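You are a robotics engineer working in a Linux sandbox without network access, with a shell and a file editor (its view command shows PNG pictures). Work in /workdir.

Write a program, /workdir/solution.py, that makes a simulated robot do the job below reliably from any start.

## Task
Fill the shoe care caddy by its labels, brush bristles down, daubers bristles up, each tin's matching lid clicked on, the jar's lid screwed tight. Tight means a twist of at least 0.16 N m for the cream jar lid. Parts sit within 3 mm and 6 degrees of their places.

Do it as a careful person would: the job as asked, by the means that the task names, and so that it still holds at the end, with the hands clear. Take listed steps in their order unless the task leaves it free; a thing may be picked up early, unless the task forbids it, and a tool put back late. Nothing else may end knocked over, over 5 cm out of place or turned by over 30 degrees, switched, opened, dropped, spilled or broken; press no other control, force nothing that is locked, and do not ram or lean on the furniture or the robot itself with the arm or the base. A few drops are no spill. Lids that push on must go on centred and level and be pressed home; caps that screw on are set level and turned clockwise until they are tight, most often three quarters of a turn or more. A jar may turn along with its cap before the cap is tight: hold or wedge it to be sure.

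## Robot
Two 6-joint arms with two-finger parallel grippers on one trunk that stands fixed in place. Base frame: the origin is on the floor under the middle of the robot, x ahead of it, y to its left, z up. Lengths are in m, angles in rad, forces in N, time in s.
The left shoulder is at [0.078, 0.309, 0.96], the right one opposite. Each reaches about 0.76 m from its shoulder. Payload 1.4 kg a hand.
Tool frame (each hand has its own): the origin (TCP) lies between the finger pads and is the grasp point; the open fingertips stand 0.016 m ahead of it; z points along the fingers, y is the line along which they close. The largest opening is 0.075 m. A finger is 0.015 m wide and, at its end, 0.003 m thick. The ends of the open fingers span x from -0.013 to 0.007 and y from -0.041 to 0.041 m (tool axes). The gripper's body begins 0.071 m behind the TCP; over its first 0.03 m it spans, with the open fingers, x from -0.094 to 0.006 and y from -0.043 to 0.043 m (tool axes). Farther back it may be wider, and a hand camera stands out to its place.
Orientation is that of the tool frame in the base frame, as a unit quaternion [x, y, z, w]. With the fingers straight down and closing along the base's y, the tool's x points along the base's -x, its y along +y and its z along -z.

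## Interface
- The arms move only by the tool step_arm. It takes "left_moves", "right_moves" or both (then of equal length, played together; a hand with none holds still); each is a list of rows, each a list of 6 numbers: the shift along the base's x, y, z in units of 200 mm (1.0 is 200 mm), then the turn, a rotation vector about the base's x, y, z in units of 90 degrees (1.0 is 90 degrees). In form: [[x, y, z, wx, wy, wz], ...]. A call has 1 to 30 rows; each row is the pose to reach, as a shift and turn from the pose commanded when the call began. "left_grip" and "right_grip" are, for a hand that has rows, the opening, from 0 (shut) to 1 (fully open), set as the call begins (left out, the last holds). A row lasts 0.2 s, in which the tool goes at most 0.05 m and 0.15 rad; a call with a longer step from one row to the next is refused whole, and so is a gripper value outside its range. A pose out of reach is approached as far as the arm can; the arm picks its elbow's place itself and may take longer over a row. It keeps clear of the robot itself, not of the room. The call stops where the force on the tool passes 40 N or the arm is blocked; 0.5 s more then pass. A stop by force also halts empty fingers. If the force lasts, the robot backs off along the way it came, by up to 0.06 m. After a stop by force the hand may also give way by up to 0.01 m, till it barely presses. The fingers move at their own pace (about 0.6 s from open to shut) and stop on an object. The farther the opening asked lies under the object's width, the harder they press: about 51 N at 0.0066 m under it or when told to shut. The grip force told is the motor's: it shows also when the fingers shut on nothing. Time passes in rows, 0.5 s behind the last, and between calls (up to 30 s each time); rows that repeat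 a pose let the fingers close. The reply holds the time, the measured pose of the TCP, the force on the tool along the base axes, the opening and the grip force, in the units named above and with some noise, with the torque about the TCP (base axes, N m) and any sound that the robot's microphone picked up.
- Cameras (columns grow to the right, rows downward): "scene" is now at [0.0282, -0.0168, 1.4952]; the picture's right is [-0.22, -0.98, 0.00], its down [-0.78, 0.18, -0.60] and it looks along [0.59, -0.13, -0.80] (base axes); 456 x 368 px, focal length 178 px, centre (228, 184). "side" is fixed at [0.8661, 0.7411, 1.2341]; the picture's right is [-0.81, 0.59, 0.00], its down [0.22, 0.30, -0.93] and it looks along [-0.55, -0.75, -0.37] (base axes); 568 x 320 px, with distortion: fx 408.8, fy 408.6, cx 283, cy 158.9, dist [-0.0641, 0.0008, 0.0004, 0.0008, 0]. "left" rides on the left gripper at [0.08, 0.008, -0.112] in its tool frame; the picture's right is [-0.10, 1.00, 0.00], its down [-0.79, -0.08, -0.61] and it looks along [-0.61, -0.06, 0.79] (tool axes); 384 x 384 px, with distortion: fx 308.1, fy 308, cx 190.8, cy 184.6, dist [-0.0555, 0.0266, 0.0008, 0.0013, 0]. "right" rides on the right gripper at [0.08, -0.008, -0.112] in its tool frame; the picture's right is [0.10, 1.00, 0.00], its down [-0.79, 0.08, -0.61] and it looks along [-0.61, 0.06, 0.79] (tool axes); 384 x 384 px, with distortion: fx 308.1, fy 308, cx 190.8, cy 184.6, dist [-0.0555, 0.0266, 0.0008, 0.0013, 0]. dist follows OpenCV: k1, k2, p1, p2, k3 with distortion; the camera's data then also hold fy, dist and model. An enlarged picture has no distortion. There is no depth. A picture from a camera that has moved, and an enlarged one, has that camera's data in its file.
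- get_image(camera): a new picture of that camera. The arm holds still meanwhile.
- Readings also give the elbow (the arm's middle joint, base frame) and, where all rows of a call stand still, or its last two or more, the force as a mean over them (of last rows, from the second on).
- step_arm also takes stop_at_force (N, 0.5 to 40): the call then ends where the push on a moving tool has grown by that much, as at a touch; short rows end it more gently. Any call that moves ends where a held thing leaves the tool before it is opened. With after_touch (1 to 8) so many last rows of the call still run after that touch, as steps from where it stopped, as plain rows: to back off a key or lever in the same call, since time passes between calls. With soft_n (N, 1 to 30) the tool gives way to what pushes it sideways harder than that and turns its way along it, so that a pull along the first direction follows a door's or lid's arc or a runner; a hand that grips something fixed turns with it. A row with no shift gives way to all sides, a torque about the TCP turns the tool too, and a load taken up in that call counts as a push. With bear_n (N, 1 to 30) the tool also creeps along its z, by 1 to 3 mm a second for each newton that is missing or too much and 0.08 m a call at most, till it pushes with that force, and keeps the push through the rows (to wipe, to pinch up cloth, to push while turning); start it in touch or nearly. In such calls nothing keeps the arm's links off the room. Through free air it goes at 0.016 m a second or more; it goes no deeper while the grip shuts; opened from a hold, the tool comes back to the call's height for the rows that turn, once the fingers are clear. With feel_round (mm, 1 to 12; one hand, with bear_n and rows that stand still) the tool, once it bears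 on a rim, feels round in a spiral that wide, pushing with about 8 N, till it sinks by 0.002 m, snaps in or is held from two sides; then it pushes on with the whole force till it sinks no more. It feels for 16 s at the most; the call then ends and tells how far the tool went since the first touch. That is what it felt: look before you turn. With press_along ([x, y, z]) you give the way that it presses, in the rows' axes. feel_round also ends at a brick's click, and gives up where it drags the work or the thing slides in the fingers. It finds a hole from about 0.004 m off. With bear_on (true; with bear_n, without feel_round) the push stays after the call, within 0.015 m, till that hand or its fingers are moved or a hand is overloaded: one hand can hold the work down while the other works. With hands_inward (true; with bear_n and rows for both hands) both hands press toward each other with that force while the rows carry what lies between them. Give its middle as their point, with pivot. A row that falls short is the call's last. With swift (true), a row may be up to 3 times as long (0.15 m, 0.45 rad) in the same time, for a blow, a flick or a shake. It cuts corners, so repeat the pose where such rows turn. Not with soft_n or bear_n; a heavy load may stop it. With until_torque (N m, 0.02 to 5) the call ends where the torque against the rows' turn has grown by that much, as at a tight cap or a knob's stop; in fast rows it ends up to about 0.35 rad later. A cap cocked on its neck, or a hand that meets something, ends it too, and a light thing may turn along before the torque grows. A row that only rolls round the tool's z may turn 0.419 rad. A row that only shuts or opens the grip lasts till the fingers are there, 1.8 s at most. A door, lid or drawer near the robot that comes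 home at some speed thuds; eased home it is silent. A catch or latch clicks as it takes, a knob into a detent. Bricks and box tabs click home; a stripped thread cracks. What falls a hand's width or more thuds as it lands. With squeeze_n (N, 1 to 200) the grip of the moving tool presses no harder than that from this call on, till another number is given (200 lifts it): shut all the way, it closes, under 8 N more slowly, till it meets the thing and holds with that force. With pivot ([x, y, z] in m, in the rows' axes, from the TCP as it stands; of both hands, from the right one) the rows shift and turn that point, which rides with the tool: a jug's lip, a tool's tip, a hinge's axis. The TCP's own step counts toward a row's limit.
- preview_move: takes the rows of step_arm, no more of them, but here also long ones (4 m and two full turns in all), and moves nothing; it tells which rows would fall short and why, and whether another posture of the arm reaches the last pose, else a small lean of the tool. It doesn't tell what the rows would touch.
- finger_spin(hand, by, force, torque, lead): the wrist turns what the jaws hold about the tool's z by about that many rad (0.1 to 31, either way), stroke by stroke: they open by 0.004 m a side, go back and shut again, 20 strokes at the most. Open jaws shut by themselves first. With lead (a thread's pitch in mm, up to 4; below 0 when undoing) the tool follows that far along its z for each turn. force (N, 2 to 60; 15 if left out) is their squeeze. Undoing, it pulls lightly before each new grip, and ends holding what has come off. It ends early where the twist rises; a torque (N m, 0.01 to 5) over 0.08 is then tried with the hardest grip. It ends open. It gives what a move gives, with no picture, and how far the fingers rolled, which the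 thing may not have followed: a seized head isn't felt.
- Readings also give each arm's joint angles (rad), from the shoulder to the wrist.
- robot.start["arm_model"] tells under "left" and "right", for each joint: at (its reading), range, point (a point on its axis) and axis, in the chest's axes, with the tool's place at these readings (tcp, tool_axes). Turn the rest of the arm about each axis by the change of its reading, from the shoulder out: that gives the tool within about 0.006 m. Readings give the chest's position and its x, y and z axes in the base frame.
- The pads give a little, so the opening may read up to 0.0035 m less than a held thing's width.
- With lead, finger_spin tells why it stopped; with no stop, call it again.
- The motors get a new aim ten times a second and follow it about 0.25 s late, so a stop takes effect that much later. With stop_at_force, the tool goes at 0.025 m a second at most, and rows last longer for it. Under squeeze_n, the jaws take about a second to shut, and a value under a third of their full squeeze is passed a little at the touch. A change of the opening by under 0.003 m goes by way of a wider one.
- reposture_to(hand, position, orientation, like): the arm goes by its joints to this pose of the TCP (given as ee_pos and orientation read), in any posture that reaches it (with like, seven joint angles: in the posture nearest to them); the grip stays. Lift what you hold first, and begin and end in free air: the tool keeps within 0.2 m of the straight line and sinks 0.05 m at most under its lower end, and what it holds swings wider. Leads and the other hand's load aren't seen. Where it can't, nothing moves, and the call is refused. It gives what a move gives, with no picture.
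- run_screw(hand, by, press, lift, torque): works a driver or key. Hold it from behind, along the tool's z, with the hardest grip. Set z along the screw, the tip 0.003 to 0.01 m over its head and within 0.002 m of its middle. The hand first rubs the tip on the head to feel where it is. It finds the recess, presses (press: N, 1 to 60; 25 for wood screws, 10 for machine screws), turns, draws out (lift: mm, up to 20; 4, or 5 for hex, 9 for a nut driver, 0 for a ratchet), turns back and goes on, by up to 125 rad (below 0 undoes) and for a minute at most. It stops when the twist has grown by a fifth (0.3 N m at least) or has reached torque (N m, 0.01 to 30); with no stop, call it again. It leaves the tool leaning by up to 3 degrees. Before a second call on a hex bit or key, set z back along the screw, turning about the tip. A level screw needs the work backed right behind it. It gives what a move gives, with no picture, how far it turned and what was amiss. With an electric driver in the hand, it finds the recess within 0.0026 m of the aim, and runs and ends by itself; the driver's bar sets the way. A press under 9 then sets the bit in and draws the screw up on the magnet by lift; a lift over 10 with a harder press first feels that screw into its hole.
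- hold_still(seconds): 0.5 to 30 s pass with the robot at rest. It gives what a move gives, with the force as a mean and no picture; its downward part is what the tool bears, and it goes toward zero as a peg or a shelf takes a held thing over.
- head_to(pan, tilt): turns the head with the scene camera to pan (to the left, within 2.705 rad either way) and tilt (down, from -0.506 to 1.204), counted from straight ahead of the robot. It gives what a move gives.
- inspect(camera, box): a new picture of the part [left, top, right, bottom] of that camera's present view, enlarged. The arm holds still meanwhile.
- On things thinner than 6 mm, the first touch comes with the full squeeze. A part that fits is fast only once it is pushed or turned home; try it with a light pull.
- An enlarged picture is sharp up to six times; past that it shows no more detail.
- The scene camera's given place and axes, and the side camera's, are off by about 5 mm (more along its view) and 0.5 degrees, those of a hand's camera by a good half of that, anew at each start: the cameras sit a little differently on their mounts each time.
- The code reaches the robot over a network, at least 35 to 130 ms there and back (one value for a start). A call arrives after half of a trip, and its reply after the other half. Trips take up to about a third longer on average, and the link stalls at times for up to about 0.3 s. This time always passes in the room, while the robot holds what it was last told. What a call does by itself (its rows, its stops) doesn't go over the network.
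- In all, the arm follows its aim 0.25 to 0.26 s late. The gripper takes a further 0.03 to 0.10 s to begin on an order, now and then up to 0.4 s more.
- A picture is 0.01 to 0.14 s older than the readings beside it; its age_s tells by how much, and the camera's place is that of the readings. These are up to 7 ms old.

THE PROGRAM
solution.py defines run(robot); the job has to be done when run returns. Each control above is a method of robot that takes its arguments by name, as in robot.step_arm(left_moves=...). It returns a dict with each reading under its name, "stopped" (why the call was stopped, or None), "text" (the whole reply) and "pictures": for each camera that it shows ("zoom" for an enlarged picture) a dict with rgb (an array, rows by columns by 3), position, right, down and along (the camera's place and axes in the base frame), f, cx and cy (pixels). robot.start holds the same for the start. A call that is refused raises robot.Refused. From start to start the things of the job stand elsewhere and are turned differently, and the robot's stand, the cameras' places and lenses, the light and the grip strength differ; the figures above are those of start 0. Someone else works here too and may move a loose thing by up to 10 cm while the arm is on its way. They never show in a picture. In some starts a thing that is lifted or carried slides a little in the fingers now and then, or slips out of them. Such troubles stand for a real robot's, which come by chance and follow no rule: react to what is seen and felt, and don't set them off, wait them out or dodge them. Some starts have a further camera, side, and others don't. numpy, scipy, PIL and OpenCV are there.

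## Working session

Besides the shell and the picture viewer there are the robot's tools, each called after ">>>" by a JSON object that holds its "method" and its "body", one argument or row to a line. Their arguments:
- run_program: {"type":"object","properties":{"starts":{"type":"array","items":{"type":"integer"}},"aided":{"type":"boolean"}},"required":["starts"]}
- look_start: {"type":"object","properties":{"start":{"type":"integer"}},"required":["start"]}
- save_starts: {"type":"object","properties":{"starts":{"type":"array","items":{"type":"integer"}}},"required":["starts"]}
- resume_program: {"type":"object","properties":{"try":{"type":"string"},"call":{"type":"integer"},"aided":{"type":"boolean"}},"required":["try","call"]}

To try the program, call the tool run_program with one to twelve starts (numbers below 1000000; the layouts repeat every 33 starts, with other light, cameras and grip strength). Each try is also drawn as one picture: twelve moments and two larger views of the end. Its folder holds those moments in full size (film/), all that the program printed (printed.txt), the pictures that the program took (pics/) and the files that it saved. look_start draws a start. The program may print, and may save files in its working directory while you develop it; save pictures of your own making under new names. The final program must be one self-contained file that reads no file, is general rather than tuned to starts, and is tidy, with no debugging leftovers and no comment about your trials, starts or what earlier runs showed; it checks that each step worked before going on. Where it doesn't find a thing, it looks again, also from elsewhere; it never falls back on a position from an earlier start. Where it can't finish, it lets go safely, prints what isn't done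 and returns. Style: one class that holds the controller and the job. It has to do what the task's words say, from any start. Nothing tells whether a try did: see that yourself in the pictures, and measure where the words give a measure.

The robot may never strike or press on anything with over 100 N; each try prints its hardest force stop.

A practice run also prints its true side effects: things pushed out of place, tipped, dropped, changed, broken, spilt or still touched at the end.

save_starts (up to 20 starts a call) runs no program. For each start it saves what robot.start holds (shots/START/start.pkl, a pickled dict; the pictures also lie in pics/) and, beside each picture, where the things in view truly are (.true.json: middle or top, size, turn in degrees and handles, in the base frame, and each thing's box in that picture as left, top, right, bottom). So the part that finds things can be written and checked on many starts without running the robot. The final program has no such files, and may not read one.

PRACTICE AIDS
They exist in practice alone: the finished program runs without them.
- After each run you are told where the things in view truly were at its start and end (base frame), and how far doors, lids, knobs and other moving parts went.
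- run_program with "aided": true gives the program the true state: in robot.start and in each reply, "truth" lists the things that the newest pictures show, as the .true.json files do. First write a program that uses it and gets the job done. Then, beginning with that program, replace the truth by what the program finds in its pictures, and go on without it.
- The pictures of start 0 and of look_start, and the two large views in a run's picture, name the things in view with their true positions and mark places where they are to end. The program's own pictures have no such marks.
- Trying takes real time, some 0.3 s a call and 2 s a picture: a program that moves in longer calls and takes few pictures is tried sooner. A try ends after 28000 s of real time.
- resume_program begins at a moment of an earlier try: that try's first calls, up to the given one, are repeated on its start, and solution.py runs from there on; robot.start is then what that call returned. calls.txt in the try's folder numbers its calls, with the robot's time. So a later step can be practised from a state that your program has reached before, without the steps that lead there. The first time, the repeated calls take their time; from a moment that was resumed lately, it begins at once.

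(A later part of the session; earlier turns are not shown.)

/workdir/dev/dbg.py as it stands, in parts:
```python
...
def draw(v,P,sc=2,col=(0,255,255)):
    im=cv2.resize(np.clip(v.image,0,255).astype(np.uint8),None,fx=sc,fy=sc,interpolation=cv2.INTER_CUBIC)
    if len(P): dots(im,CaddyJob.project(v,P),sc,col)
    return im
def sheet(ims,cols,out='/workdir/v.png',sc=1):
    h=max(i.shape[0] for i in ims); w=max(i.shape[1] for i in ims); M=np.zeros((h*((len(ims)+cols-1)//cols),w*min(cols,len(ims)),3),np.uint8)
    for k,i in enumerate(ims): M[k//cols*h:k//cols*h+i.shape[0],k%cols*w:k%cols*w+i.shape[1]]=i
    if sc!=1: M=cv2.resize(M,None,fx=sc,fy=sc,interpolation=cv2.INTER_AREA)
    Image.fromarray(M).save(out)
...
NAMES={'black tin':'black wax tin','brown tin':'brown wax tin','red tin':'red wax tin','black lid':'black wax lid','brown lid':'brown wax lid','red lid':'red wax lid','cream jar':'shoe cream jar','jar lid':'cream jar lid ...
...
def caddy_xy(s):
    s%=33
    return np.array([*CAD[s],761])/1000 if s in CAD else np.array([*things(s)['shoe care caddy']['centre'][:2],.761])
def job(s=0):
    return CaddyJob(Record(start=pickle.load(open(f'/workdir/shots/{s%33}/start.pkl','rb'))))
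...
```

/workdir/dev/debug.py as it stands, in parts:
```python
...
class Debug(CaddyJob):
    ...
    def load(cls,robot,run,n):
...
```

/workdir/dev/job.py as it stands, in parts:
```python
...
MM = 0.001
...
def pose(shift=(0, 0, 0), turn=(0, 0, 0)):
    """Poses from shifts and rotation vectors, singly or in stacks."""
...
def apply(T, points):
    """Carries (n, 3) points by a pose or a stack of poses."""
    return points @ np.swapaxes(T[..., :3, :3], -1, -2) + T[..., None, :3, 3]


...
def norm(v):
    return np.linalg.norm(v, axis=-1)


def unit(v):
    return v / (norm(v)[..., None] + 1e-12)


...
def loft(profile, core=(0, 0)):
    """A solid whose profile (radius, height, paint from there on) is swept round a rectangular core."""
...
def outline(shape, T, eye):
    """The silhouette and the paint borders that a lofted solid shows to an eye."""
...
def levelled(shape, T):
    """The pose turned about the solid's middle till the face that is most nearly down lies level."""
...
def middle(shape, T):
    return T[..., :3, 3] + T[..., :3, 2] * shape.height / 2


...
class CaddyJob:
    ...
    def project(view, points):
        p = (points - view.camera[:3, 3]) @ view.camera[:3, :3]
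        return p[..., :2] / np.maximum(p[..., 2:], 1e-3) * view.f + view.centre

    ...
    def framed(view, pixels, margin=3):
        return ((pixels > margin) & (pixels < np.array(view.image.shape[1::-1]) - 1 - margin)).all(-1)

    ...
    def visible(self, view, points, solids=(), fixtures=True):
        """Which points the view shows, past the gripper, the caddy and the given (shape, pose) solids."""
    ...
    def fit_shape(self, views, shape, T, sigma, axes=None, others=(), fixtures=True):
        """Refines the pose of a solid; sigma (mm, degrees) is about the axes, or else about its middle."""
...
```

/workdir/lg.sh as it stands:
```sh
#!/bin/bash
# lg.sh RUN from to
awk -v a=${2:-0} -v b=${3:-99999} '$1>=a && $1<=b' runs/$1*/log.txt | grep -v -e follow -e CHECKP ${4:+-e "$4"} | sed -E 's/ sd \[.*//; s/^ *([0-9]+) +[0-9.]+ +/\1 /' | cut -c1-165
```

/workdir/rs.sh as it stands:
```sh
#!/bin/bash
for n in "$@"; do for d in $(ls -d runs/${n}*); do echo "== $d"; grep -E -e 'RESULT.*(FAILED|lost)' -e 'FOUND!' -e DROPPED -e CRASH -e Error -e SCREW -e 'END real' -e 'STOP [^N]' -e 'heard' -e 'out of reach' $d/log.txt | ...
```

```bash
cd /workdir; cat > dev/t10.py <<'E'
"""t10.py 'part' scale run:k run:k ... : zoomed overlay of the pose logged with the NEXT view / true centre"""
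from dbg import *
name=sys.argv[1]; sc=float(sys.argv[2]); J=job(0); p={q.name:q for q in J.parts}[name]; ims=[]
for a in sys.argv[3:]:
    run,k=a.split(':'); run=glob.glob('/workdir/runs/'+run+'*')[0]; k=int(k); s=int(run.split('start')[-1])
    d=pickle.load(open(f'{run}/views/{k:03d}.pkl','rb')); v=d['view']; v.image=255*(v.image/255)**.75; T=d['poses'][name]
    t=(d['truth'] or {}).get(NAMES[name])
    if t: 
        c=np.array(t['centre'])-caddy_xy(s)
        if t['tilt']<1.5: T=levelled(p.shape,T)
        T=pose(c-middle(p.shape,T))@T
    E=outline(p.shape,T,v.camera[:3,3]); P=E.points[J.visible(v,E.points,[(p.shape,T)])]; U=J.project(v,apply(T,p.shape.hull))*sc; u=(U.min(0)+U.max(0))/2
    W,H=380,760; h,w=np.array(v.image.shape[:2])*sc
    x0,y0=np.clip(u-(W/2,H/2),0,(max(w-W,0),max(h-H,0))).astype(int)
    ims+=[draw(v,P,sc)[y0:y0+H,x0:x0+W]]
sheet(ims,4)
E
grep -E "hold white|located white" runs/036_start41/log.txt | cut -c1-150; grep -B1 -E "hold white|located white" runs/036_start41/log.txt | grep -o " v[0-9]* " | tr -d '\n'; python dev/t10.py 'black dauber' 3 036_start36:74 036_start36:76 036_start36:79 036_start36:80
```

```text
 509  918.6  located white dauber merit 1.26 sup 0.59 n 124 [-0.2 0.2 0.0 | -0.5 -0.2 -0.0] (-97.9 190.1 0.0 t1.0)
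 519  935.5  hold white dauber sup 0.63 n 104 change [0.5 -1.1 -2.8 | 0.6 0.0 -0.0] (62.5 -128.3 58.8 t1.2) true [  65. -127.  105.] t2 y-66.0 est-tru
 526  942.2  hold white dauber sup 0.61 n 115 change [-1.2 0.2 3.4 | -0.0 0.4 0.0] (68.7 -123.2 44.6 t0.5) true [  69. -123.   94.] t1 y-68.0 est-true
 534  949.3  hold white dauber sup 0.60 n 106 change [0.7 0.0 -1.8 | -0.0 -0.1 0.0] (65.9 -123.2 48.3 t0.6) true [  68. -123.   96.] t1 y-68.0 est-tru
 539  953.5  hold white dauber sup 0.61 n 109 change [-0.6 0.1 1.9 | 0.0 0.3 -0.0] (67.7 -123.4 45.0 t0.8) true [  69. -123.   94.] t1 y-68.0 est-true
 542  955.7  hold white dauber sup 0.60 n 115 change [-0.0 0.0 0.0 | -0.1 -0.0 0.0] (66.7 -123.6 46.2 t0.8) true [  68. -123.   95.] t1 y-68.0 est-tru
 550  967.2  located white dauber merit 1.04 sup 0.62 n 86 [0.3 -0.9 -0.9 | -0.8 -0.3 -0.0] (66.2 -125.0 9.8 t1.0)
 v78  v79  v80  v81  v82  v83  v84 
```

View /workdir/v.png

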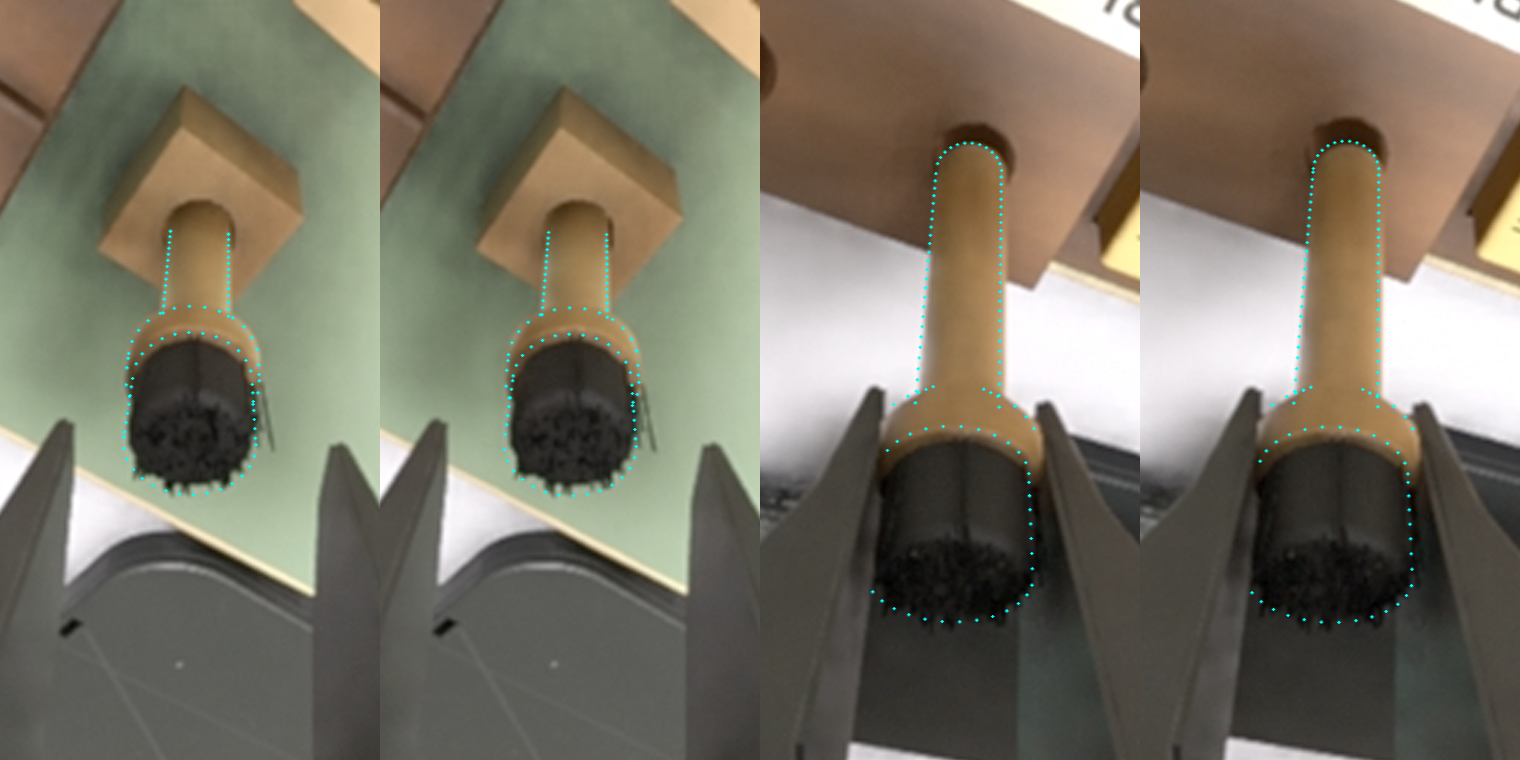

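```bash
cd /workdir/dev; cat > t19.py <<'E'
"""fit a loft's parameters to views with known true poses"""
from dbg import *
from scipy.optimize import minimize
import multiprocessing as mp
def cases(names,runs,maxd=.25,maxtilt=1,most=30):
    J=job(0); out=[]
    for name in names:
      p={q.name:q for q in J.parts}[name]
      for run in runs:
       for r in sorted(glob.glob('/workdir/runs/'+run+'*')):
        s=int(r.split('start')[-1].split('_')[0]); cal={}
        for l in open(r+'/log.txt'):
            if ' cal ' in l: w=l.split(); cal[int(w[4][1:])]=int(w[8])
        last=None
        for f in sorted(glob.glob(r+'/views/*.pkl')):
            k=int(f[-7:-4])
            if cal.get(k,0)<45: continue
            d=pickle.load(open(f,'rb')); v=d['view']; T=d['poses'][name]; t=(d['truth'] or {}).get(NAMES[name])
            if v.hand is None or T is None or t is None or t['tilt']>maxtilt: continue
            c=np.array(t['centre'])-caddy_xy(s)
            if norm(c-middle(p.shape,T))>.008 or norm(c-v.camera[:3,3])>maxd or not J.framed(v,J.project(v,apply(T,p.shape.hull)),5).all(): continue
            if any(h and h!=name for h in d['held']): continue
            T=levelled(p.shape,T); T=pose(c-middle(p.shape,T))@T
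            others=[(q.shape,d['poses'][q.name]) for q in J.parts if q is not p and d['poses'][q.name] is not None]
            if J.visible(v,outline(p.shape,T,v.camera[:3,3]).points,others).mean()<.55: continue
            out.append((f'{run}_start{s}:{k}',v,T,others,name in d['held'],name.split()[0]))
    held=[c for c in out if c[4]]; free=[c for c in out if not c[4]]; print('cases',len(held),len(free))
    out=held[::max(1,len(held)*2//most)]+free[::max(1,len(free)*2//most)]
    for c in out: c[1].image=c[1].image.astype(np.float32)
    return J,out
def dauber(x,paint):
    paint={'white':'china'}.get(paint,paint); r,ch,z0,z1,R,z2,rb,z3,rt=x
    return loft([(0,0,'beech'),(r-ch,0,'beech'),(r,ch,'beech'),(r,z0,'beech'),(R,z1,'beech'),(R,z2-1,'beech'),(R-.8,z2,'beech'),(rb,z2+.1,paint),(rt,z3,paint),(0,z3+.5,paint)])
def tin(x,paint):
    r0,r1,z1,r2,z2,r3,z3,r4,z4,ch=x
    return loft([(0,0,paint),(r0-ch,0,paint),(r0,ch,paint),(r0,z1,paint),(r1,z1+.5,paint),(r1,z2-.5,paint),(r2,z2,'metal'),(r2,z3-.6,'metal'),(r3,z3,'metal'),(r4,z4,f'{paint} wax'),(0,z4,paint)])
def jar(x,_):
    r,ch,z0,z1,z2,rn,zt,ri,zi=x
    return loft([(0,0,'china'),(r-ch,0,'china'),(r,ch,'china'),(r,z0,'green'),(r,z1,'china'),(r,z2,'china'),(r-.9,z2+1.4,'china'),(rn,z2+2,'china'),(rn,zt-.8,'china'),(rn-.6,zt,'china'),(ri,zi,'cream'),(0,zi,'cream')])
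SETS={'dauber':(['black dauber','white dauber'],dauber,[6.6,.8,67,74,12.4,81,10.5,97,10.8],100),
 'tin':(['black tin','brown tin','red tin'],tin,[26,27.4,12.5,25.2,15.1,24.8,26.9,24.15,26.7,1.7],27),
 'jar':(['cream jar'],jar,[22.5,1.5,15.9,35.6,38.8,19.6,52,17.45,51.9],52)}
def errors(x):
    J.random=np.random.default_rng(0); E=[]; sh={}
    for tag,v,T,others,held,paint in C:
        if paint not in sh: sh[paint]=make(x,paint)
        T0=pose(T[:3,3]+T[:3,2]*(h0-H*MM)/2)@pose(-T[:3,3])@T
        f=J.fit_shape([v],sh[paint],T0,(2,2,2,.7,.7,1),others=others); e=(middle(sh[paint],f.pose)-middle(sh[paint],T0))/MM
        E.append([*e,f.support,e@unit(T0[:3,3]-v.camera[:3,3]),held])
    return np.array(E)
def cost(x):
    E=errors(x); return np.log1p(norm(E[:,:3])**2).mean()-10*E[:,3].mean()+.05*((x-x0)**2).sum()
def show(x):
    E=errors(x); print(np.round(x,2),'cost %.3f'%cost(x),'sup %.3f'%E[:,3].mean(),'rms',np.sqrt((E[:,:3]**2).mean(0)),'depth held %.2f free %.2f'%(E[E[:,5]==1,4].mean(),E[E[:,5]==0,4].mean()),flush=True)
if __name__=='__main__':
    names,make,x0,H=SETS[sys.argv[1]]; x0=np.array(x0,float); J,C=cases(names,sys.argv[2].split(',')); h0={q.name:q for q in J.parts}[names[0]].shape.height
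    show(x0); x=x0.copy(); best=cost(x)
    with mp.Pool(2) as P:
        for step in (1,.5,.5,.25,.25,.12):
            for i in range(len(x)):
                tries=[x+np.eye(len(x))[i]*step*k for k in (-1,1)]; c=P.map(cost,tries)
                if min(c)<best: best=min(c); x=tries[int(np.argmin(c))]
    show(x)
E
time python t19.py dauber 036; python t19.py tin 036;  python t19.py jar 036,033
```

```text
cases 20 18
[ 6.6  0.8 67.  74.  12.4 81.  10.5 97.  10.8] cost -3.824 sup 0.553 rms [1.27 0.69 1.96] depth held -2.50 free -0.63
[ 7.1   1.05 66.25 74.   12.4  82.25 10.25 97.25 10.8 ] cost -5.047 sup 0.597 rms [0.7  0.69 0.7 ] depth held -0.40 free 0.06
cases 54 18
[26.   27.4  12.5  25.2  15.1  24.8  26.9  24.15 26.7   1.7 ] cost -4.077 sup 0.501 rms [0.71 0.89 0.89] depth held -0.85 free -0.14
[26.   26.4  12.25 25.32 14.72 24.8  25.9  24.03 26.7   1.07] cost -4.960 sup 0.561 rms [0.5  0.52 0.54] depth held -0.24 free 0.10
cases 16 8
[22.5   1.5  15.9  35.6  38.8  19.6  52.   17.45 51.9 ] cost -3.562 sup 0.464 rms [0.44 1.12 1.12] depth held 0.53 free 0.68
[22.63  1.5  16.15 35.85 38.43 19.35 51.25 18.45 51.9 ] cost -4.618 sup 0.524 rms [0.48 0.63 0.48] depth held -0.30 free 0.30
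real	1m11.783s
user	2m13.918s
sys	0m0.309s
```

```bash
cd /workdir/dev; cat > t20.py <<'E'
from t19 import *
ims=[]
for key,x,nm,pick in (('tin',[26.,26.4,12.25,25.32,14.72,24.8,25.9,24.03,26.7,1.07],['red tin'],(0,9)),('jar',[22.63,1.5,16.15,35.85,38.43,19.35,51.25,18.45,51.9],['cream jar'],(0,))):
    names,make,_,H=SETS[key]; J,C=cases(nm,['036'])
    C=sorted(C,key=lambda c:unit(c[1].camera[:3,3]-c[2][:3,3])[2])
    for k in pick:
        tag,v,T,o,h,paint=C[k]; sh=make(x,paint); T=J.fit_shape([v],sh,T,(1,1,1,.7,.7,1),others=o).pose; print(tag)
        E=outline(sh,T,v.camera[:3,3]); P=E.points[J.visible(v,E.points,[(sh,T)])]; sc=4.5
        v.image=255*(v.image/255)**.75; U=J.project(v,apply(T,sh.hull))*sc; u=(U.min(0)+U.max(0))/2; x0,y0=np.clip(u-(260,300),0,(384*sc-520,384*sc-600)).astype(int)
        ims.append(draw(v,P,sc)[y0:y0+600,x0:x0+520])
sheet(ims,3)
E
python t20.py
```

```text
cases 25 6
036_start40:66
036_start44:74
cases 14 7
036_start40:88
```

View /workdir/v.png

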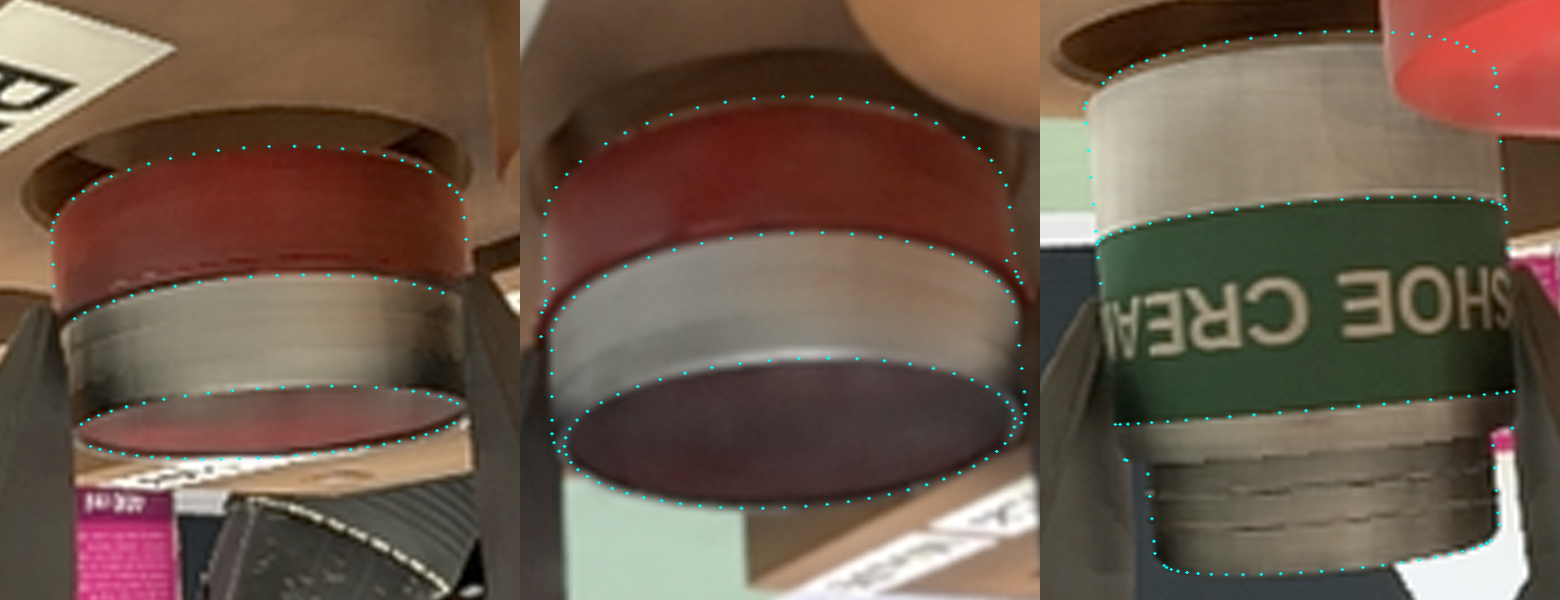

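```bash
cd /workdir; ./lg.sh 036_start44 356 440 ' cal ' | cut -c1-158 | grep -v "settle.* in 0" | head -42; ./rs.sh 036_start44 | head -1; grep RESULT runs/036_start44/log.txt | cut -c1-75
```

```text
356 found v57 black dauber m 1.09 (11.5 189.7 -0.1 t1.2) true [ 10. 190.  50.] t0 y-90.0 est-true [ 0.4 -0.2 -0.6]
356 PLAN red tin lH0.3@20 0.3s
359 located red tin merit 1.45 sup 0.64 n 165 [0.6 0.2 0.1 | 0.4 -0.3 -0.0] (57.5 290.2 0.0 t0.8)
360 settle 0.3 in 1 miss [0.6 -0.1 2.7 | -0.3 -0.0 -0.3]
362 settle 0.7 in 1 miss [-0.8 -0.1 0.6 | -0.0 0.2 -0.0]
363 grip 0.0 -> 52.1 54.7
363 pick True
368 hold red tin sup 0.54 n 157 change [1.2 -0.0 -0.6 | 0.0 0.7 -0.0] (-37.4 -34.6 29.0 t1.4) true [-37. -36.  42.] t1 y115.0 est-true [-0.2  1.1  0.5]
376 settle 0.9 in 8 miss [-0.5 0.7 -1.4 | 0.8 0.5 -0.8]
378 hold red tin sup 0.53 n 157 change [-0.3 -0.0 0.3 | -0.1 -0.2 0.0] (-37.6 -36.3 22.0 t1.2) true [-37. -37.  35.] t1 y114.0 est-true [-0.5  0.5  0.5]
386 settle 0.9 in 8 miss [0.9 -0.8 2.6 | 0.2 0.2 -1.1]
388 hold red tin sup 0.54 n 157 change [0.3 -0.0 -0.5 | 0.1 0.2 -0.0] (-35.6 -38.7 28.6 t0.5) true [-35. -40.  41.] t1 y113.0 est-true [-0.5  1.2  1.1]
391 settle 0.7 in 3 miss [-0.3 0.2 -1.9 | 0.3 0.3 1.2]
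392 enter False [-1.0 0.9 -1.4 | 0.7 0.7 -0.1] F [-5.7  7.6 -1. ]
397 hold red tin sup 0.53 n 156 change [-0.1 0.1 -0.2 | 0.0 -0.6 -0.0] (-35.2 -37.1 36.3 t1.0) true [-35. -38.  49.] t2 y115.0 est-true [-0.3  1.1  0.7]
407 settle 2.1 in 10 miss [-0.5 1.0 -0.6 | -0.5 0.1 0.5]
409 hold red tin sup 0.52 n 157 change [-1.0 -0.1 0.6 | -0.0 -3.2 0.0] (-34.7 -39.0 24.6 t3.7) true [-34. -39.  38.] t5 y116.0 est-true [-0.9  0.8  0. ]
419 settle 2.0 in 10 miss [-0.4 0.3 -0.9 | -3.8 -0.6 -0.4]
421 hold red tin sup 0.53 n 157 change [-0.0 0.2 0.0 | -0.2 -0.0 0.1] (-35.7 -39.5 24.2 t3.8) true [-36. -40.  37.] t5 y115.0 est-true [0.1 1.4 0.7]
431 settle 1.9 in 10 miss [0.0 0.6 -1.5 | -3.6 -1.0 -0.1]
433 hold red tin sup 0.53 n 157 change [0.1 -0.1 -0.0 | 0.1 0.1 -0.0] (-35.4 -38.9 23.9 t3.6) true [-35. -39.  37.] t5 y115.0 est-true [-0.6  0.9  0.3]
== runs/036_start44
 130  192.5 RESULT suede block rH0.4@0 DONE calls 103 (63.9 -21.0 10.2 t0.0
 200  277.2 RESULT brush rH0.2@10 DONE calls 65 (63.8 82.4 10.2 t0.0) true 
 232  331.9 RESULT black tin lH0.1@0 DONE calls 27 (-36.5 111.0 10.3 t0.0) 
 252  369.8 RESULT black lid rH0.1@0 FAILED calls 14 (60.6 -237.6 -0.3 t0.4
 281  415.7 RESULT black lid rH0.3@15 DONE calls 25 (-36.5 111.0 25.5 t0.0)
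 308  462.4 RESULT brown tin lH0.1@10 DONE calls 22 (-36.5 37.0 10.3 t0.0) 
 351  524.3 RESULT brown lid rH0.1@0 DONE calls 37 (-36.5 37.0 25.5 t0.0) t
 476  677.3 RESULT red tin lH0.3@20 FAILED calls 120 (22.3 288.7 0.1 t0.7) 
 541  759.5 RESULT red tin lH0.5@35 DONE calls 60 (-36.5 -37.0 10.3 t0.0) t
 575  812.7 RESULT red lid rH0.1@0 DONE calls 29 (-36.5 -37.0 25.5 t0.0) tr
 632  890.6 RESULT cream jar lH0.6@40 DONE calls 52 (-36.5 -111.0 10.3 t0.0
 664  960.0 RESULT jar lid lr2.9@0L8(-127,60,t0) moved calls 27 (-127.0 60.
 745 1090.1 RESULT jar lid rH0.3@10 DONE calls 75 (-36.5 -111.0 49.8 t0.0) 
 754 1109.9 RESULT black dauber rH0.1@20 lost calls 4  
 790 1170.7 RESULT black dauber rH0.1@20 DONE calls 31 (65.5 -73.8 10.0 t0.
 800 1193.1 RESULT white dauber rH0.1@10 lost calls 4  
 846 1265.1 RESULT white dauber rH0.1@10 DONE calls 40 (65.5 -123.8 10.0 t0
```

```bash
cd /workdir; ./lg.sh 036_start44 440 476 ' cal ' | cut -c1-120 | grep -v "settle.* in 0" | head -14; ./lg.sh 036_start44 27 130 ' cal ' | cut -c1-150 | grep -v "settle.* in 0" | head -32; cat runs/036*/log.txt | grep " settle " | awk '$6>0{n[$6]++; if($4>=1) bad[$6]++} END{for(k=1;k<=10;k++) printf "%d:%d(%d) ",k,n[k],bad[k]}'
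```

```text
443 settle 8.1 in 10 miss [3.5 -4.4 6.7 | -3.1 -0.7 2.4]
445 hold red tin sup 0.53 n 157 change [-0.2 0.1 -0.4 | 0.0 -1.3 -0.0] (-32.5 -44.7 33.0 t4.5) true [-32. -45.  46.] t6 
455 settle 3.5 in 10 miss [-2.6 3.5 -9.7 | -1.5 0.7 2.3]
456 enter True [-1.7 2.5 -9.0 | -1.4 0.8 2.4] F [-5.2  6.2 -1.5]
457 lower stopped 6.2 above (-37.3 -36.7 16.5 t1.7) F [-1.6  3.3  0.1] [ 0.04 -0.06  0.03]
465 hold red tin sup 0.63 n 137 change [1.9 -0.2 1.6 | 0.6 5.9 -0.2] (18.1 291.8 14.4 t5.9) true [ 19. 291.  27.] t5 y17
468 hold red tin sup 0.63 n 137 change [-0.0 -0.1 -0.0 | 0.1 -0.1 -0.0] (19.5 290.6 15.8 t0.2) true [ 19. 289.  28.] t1 
469 settle 1.0 in 1 miss [-1.8 0.7 -1.3 | -0.1 -0.1 0.0]
470 lower stopped 0.8 above (22.3 289.2 0.8 t1.0) F [-1.9  0.9  4.2] [ 0.02  0.07 -0.02]
474 grip 64.0 -> 63.9 0.1
476 located red tin merit 1.48 sup 0.65 n 164 [-0.2 -0.6 -1.4 | 0.6 1.6 0.0] (22.3 288.7 0.1 t0.7)
476 RESULT red tin lH0.3@20 FAILED calls 120 (22.3 288.7 0.1 t0.7) true [ 22. 288.  14.] t0 y176.0 est-true [ 0.4  0.6 -
27 PLAN suede block rH0.4@0 0.3s
29 located suede block merit 1.74 sup 0.75 n 70 [-0.7 -2.5 -0.2 | 0.5 -0.4 0.9] (-16.7 -250.8 -0.3 t0.6)
32 settle 0.2 in 2 miss [-0.0 0.1 0.1 | 0.2 -0.1 0.3]
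33 grip 0.0 -> 24.7 55.0
33 pick True
39 hold suede block sup 0.64 n 51 change [-1.6 -0.3 -1.6 | 0.3 -2.5 0.6] (60.5 -22.2 41.0 t2.1) true [ 61. -22.  57.] t1 y-90.0 est-true [-0.3 -0.7  1
42 settle 0.4 in 3 miss [-0.3 -0.2 -0.5 | -0.4 0.3 -0.1]
44 hold suede block sup 0.54 n 50 change [0.4 0.1 -0.3 | 0.2 0.2 -0.8] (64.0 -21.9 32.7 t0.8) true [ 64. -21.  48.] t2 y-90.0 est-true [ 0.1 -0.7  1.7
50 settle 1.0 in 6 miss [-0.3 -0.1 0.3 | -0.2 -0.1 0.1]
52 hold suede block sup 0.55 n 50 change [-0.1 -0.1 -0.0 | -0.1 -0.4 0.3] (65.3 -19.9 31.8 t0.2) true [ 65. -19.  47.] t2 y-90.0 est-true [ 0.3 -1.   
53 enter False [0.2 0.1 -0.1 | -0.3 0.7 -0.2] F [-8.4 -4.1 -1.2]
58 hold suede block sup 0.67 n 50 change [-0.0 0.0 -0.0 | 0.0 -0.1 -0.1] (66.0 -19.7 44.8 t0.3) true [ 66. -19.  60.] t2 y-90.0 est-true [-0.  -0.8  1
59 settle 0.9 in 1 miss [0.6 0.6 1.3 | 0.2 -0.3 -0.0]
61 hold suede block sup 0.58 n 50 change [-0.2 0.0 0.1 | -0.1 -0.3 -0.2] (66.0 -17.2 32.7 t0.5) true [ 66. -16.  48.] t2 y-90.0 est-true [-0.1 -1.3  1
64 settle 0.7 in 3 miss [0.5 -0.1 0.6 | -0.1 0.2 -0.1]
66 hold suede block sup 0.57 n 50 change [0.1 0.1 -0.0 | -0.1 0.3 -0.0] (64.4 -19.1 32.1 t0.6) true [ 64. -18.  47.] t2 y-91.0 est-true [ 0.6 -0.9  2.
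68 settle 0.2 in 2 miss [0.1 0.0 0.4 | -0.3 0.3 -0.1]
70 hold suede block sup 0.57 n 50 change [-0.0 -0.1 0.0 | 0.0 -0.1 0.1] (65.2 -18.7 31.8 t0.4) true [ 65. -18.  47.] t2 y-90.0 est-true [ 0.3 -0.6  1.
71 enter False [-0.1 -0.2 2.0 | -0.4 0.7 -0.1] F [-6.7 -4.2  0.9]
76 hold suede block sup 0.65 n 50 change [0.1 0.0 -0.0 | 0.2 0.4 -0.2] (63.8 -20.6 44.3 t0.5) true [ 64. -20.  59.] t2 y-90.0 est-true [-0.3 -0.5  2.3
78 settle 0.8 in 2 miss [-0.5 -0.0 -0.5 | 0.0 0.1 -0.0]
80 hold suede block sup 0.50 n 49 change [1.6 0.1 -0.5 | -0.3 3.4 0.0] (64.5 -24.2 31.2 t3.4) true [ 65. -22.  46.] t2 y-91.0 est-true [-0.4 -1.2  2.2
90 settle 1.5 in 10 miss [-0.4 -0.3 -0.6 | -3.0 0.2 -0.2]
92 hold suede block sup 0.52 n 50 change [-1.7 -0.2 0.6 | 0.2 -3.2 0.2] (64.7 -21.5 30.1 t0.2) true [ 65. -21.  45.] t1 y-91.0 est-true [-0.3 -0.5  2.
93 settle 0.8 in 1 miss [0.2 0.5 2.0 | 0.2 -0.3 0.1]
95 hold suede block sup 0.52 n 50 change [0.0 0.1 -0.2 | -0.1 -0.2 -0.0] (64.4 -22.4 32.9 t0.3) true [ 64. -22.  48.] t1 y-90.0 est-true [ 0.4 -0.5  1
98 settle 0.5 in 3 miss [0.3 0.4 1.0 | 0.3 -0.3 0.0]
100 hold suede block sup 0.54 n 50 change [-0.2 0.1 0.1 | -0.0 -0.5 -0.2] (66.7 -21.0 32.8 t1.1) true [ 67. -21.  48.] t1 y-90.0 est-true [-0.4 -0.3  
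103 settle 0.4 in 3 miss [-0.1 0.1 0.1 | 0.8 -0.1 0.0]
104 enter False [-0.8 0.2 -0.4 | 0.6 0.5 0.0] F [-5.9 -4.2 -0.1]
109 hold suede block sup 0.63 n 51 change [0.0 -0.1 0.3 | 0.2 0.9 0.7] (60.8 -19.8 40.2 t1.0) true [ 61. -19.  56.] t2 y-90.0 est-true [-0.1 -0.5  1.2
112 settle 0.9 in 3 miss [-0.1 -0.2 -0.2 | -1.7 -0.3 0.1]
1:118(10) 2:84(6) 3:56(4) 4:35(1) 5:28(4) 6:19(1) 7:4(0) 8:4(1) 9:3(0) 10:32(30) 
```

```bash
cd /workdir && wc -l src/*.py && cat build.py wrap.py ed.py
```

```text
  203 src/a_head.py
   97 src/a_head2.py
  194 src/b_tables.py
   17 src/c_aaa.py
  206 src/c_vision.py
  209 src/d_survey.py
  268 src/e_arm.py
  220 src/f_plan.py
  316 src/g_job.py
 1730 total
import glob
s=''.join(open(f).read() for f in sorted(glob.glob('/workdir/src/*.py')))
open('/workdir/dev/job.py','w').write(s)
print(len(s.splitlines()),'lines')
import sys; sys.path.insert(0,'/workdir/dev')
from debug import *
def run(robot):
    Debug(robot).go()
def sub(f,a,b,n=1):
    f=f if '/' in f else '/workdir/src/'+f
    s=open(f).read(); assert s.count(a)>=1,(f,a); open(f,'w').write(s.replace(a,b) if n==0 else s.replace(a,b,n))
def cut(f,a,b,new):
    """replace from the start of a up to (not including) b"""
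    f=f if '/' in f else '/workdir/src/'+f
    s=open(f).read(); i=s.index(a); j=s.index(b,i) if b else len(s); open(f,'w').write(s[:i]+new+s[j:])
```

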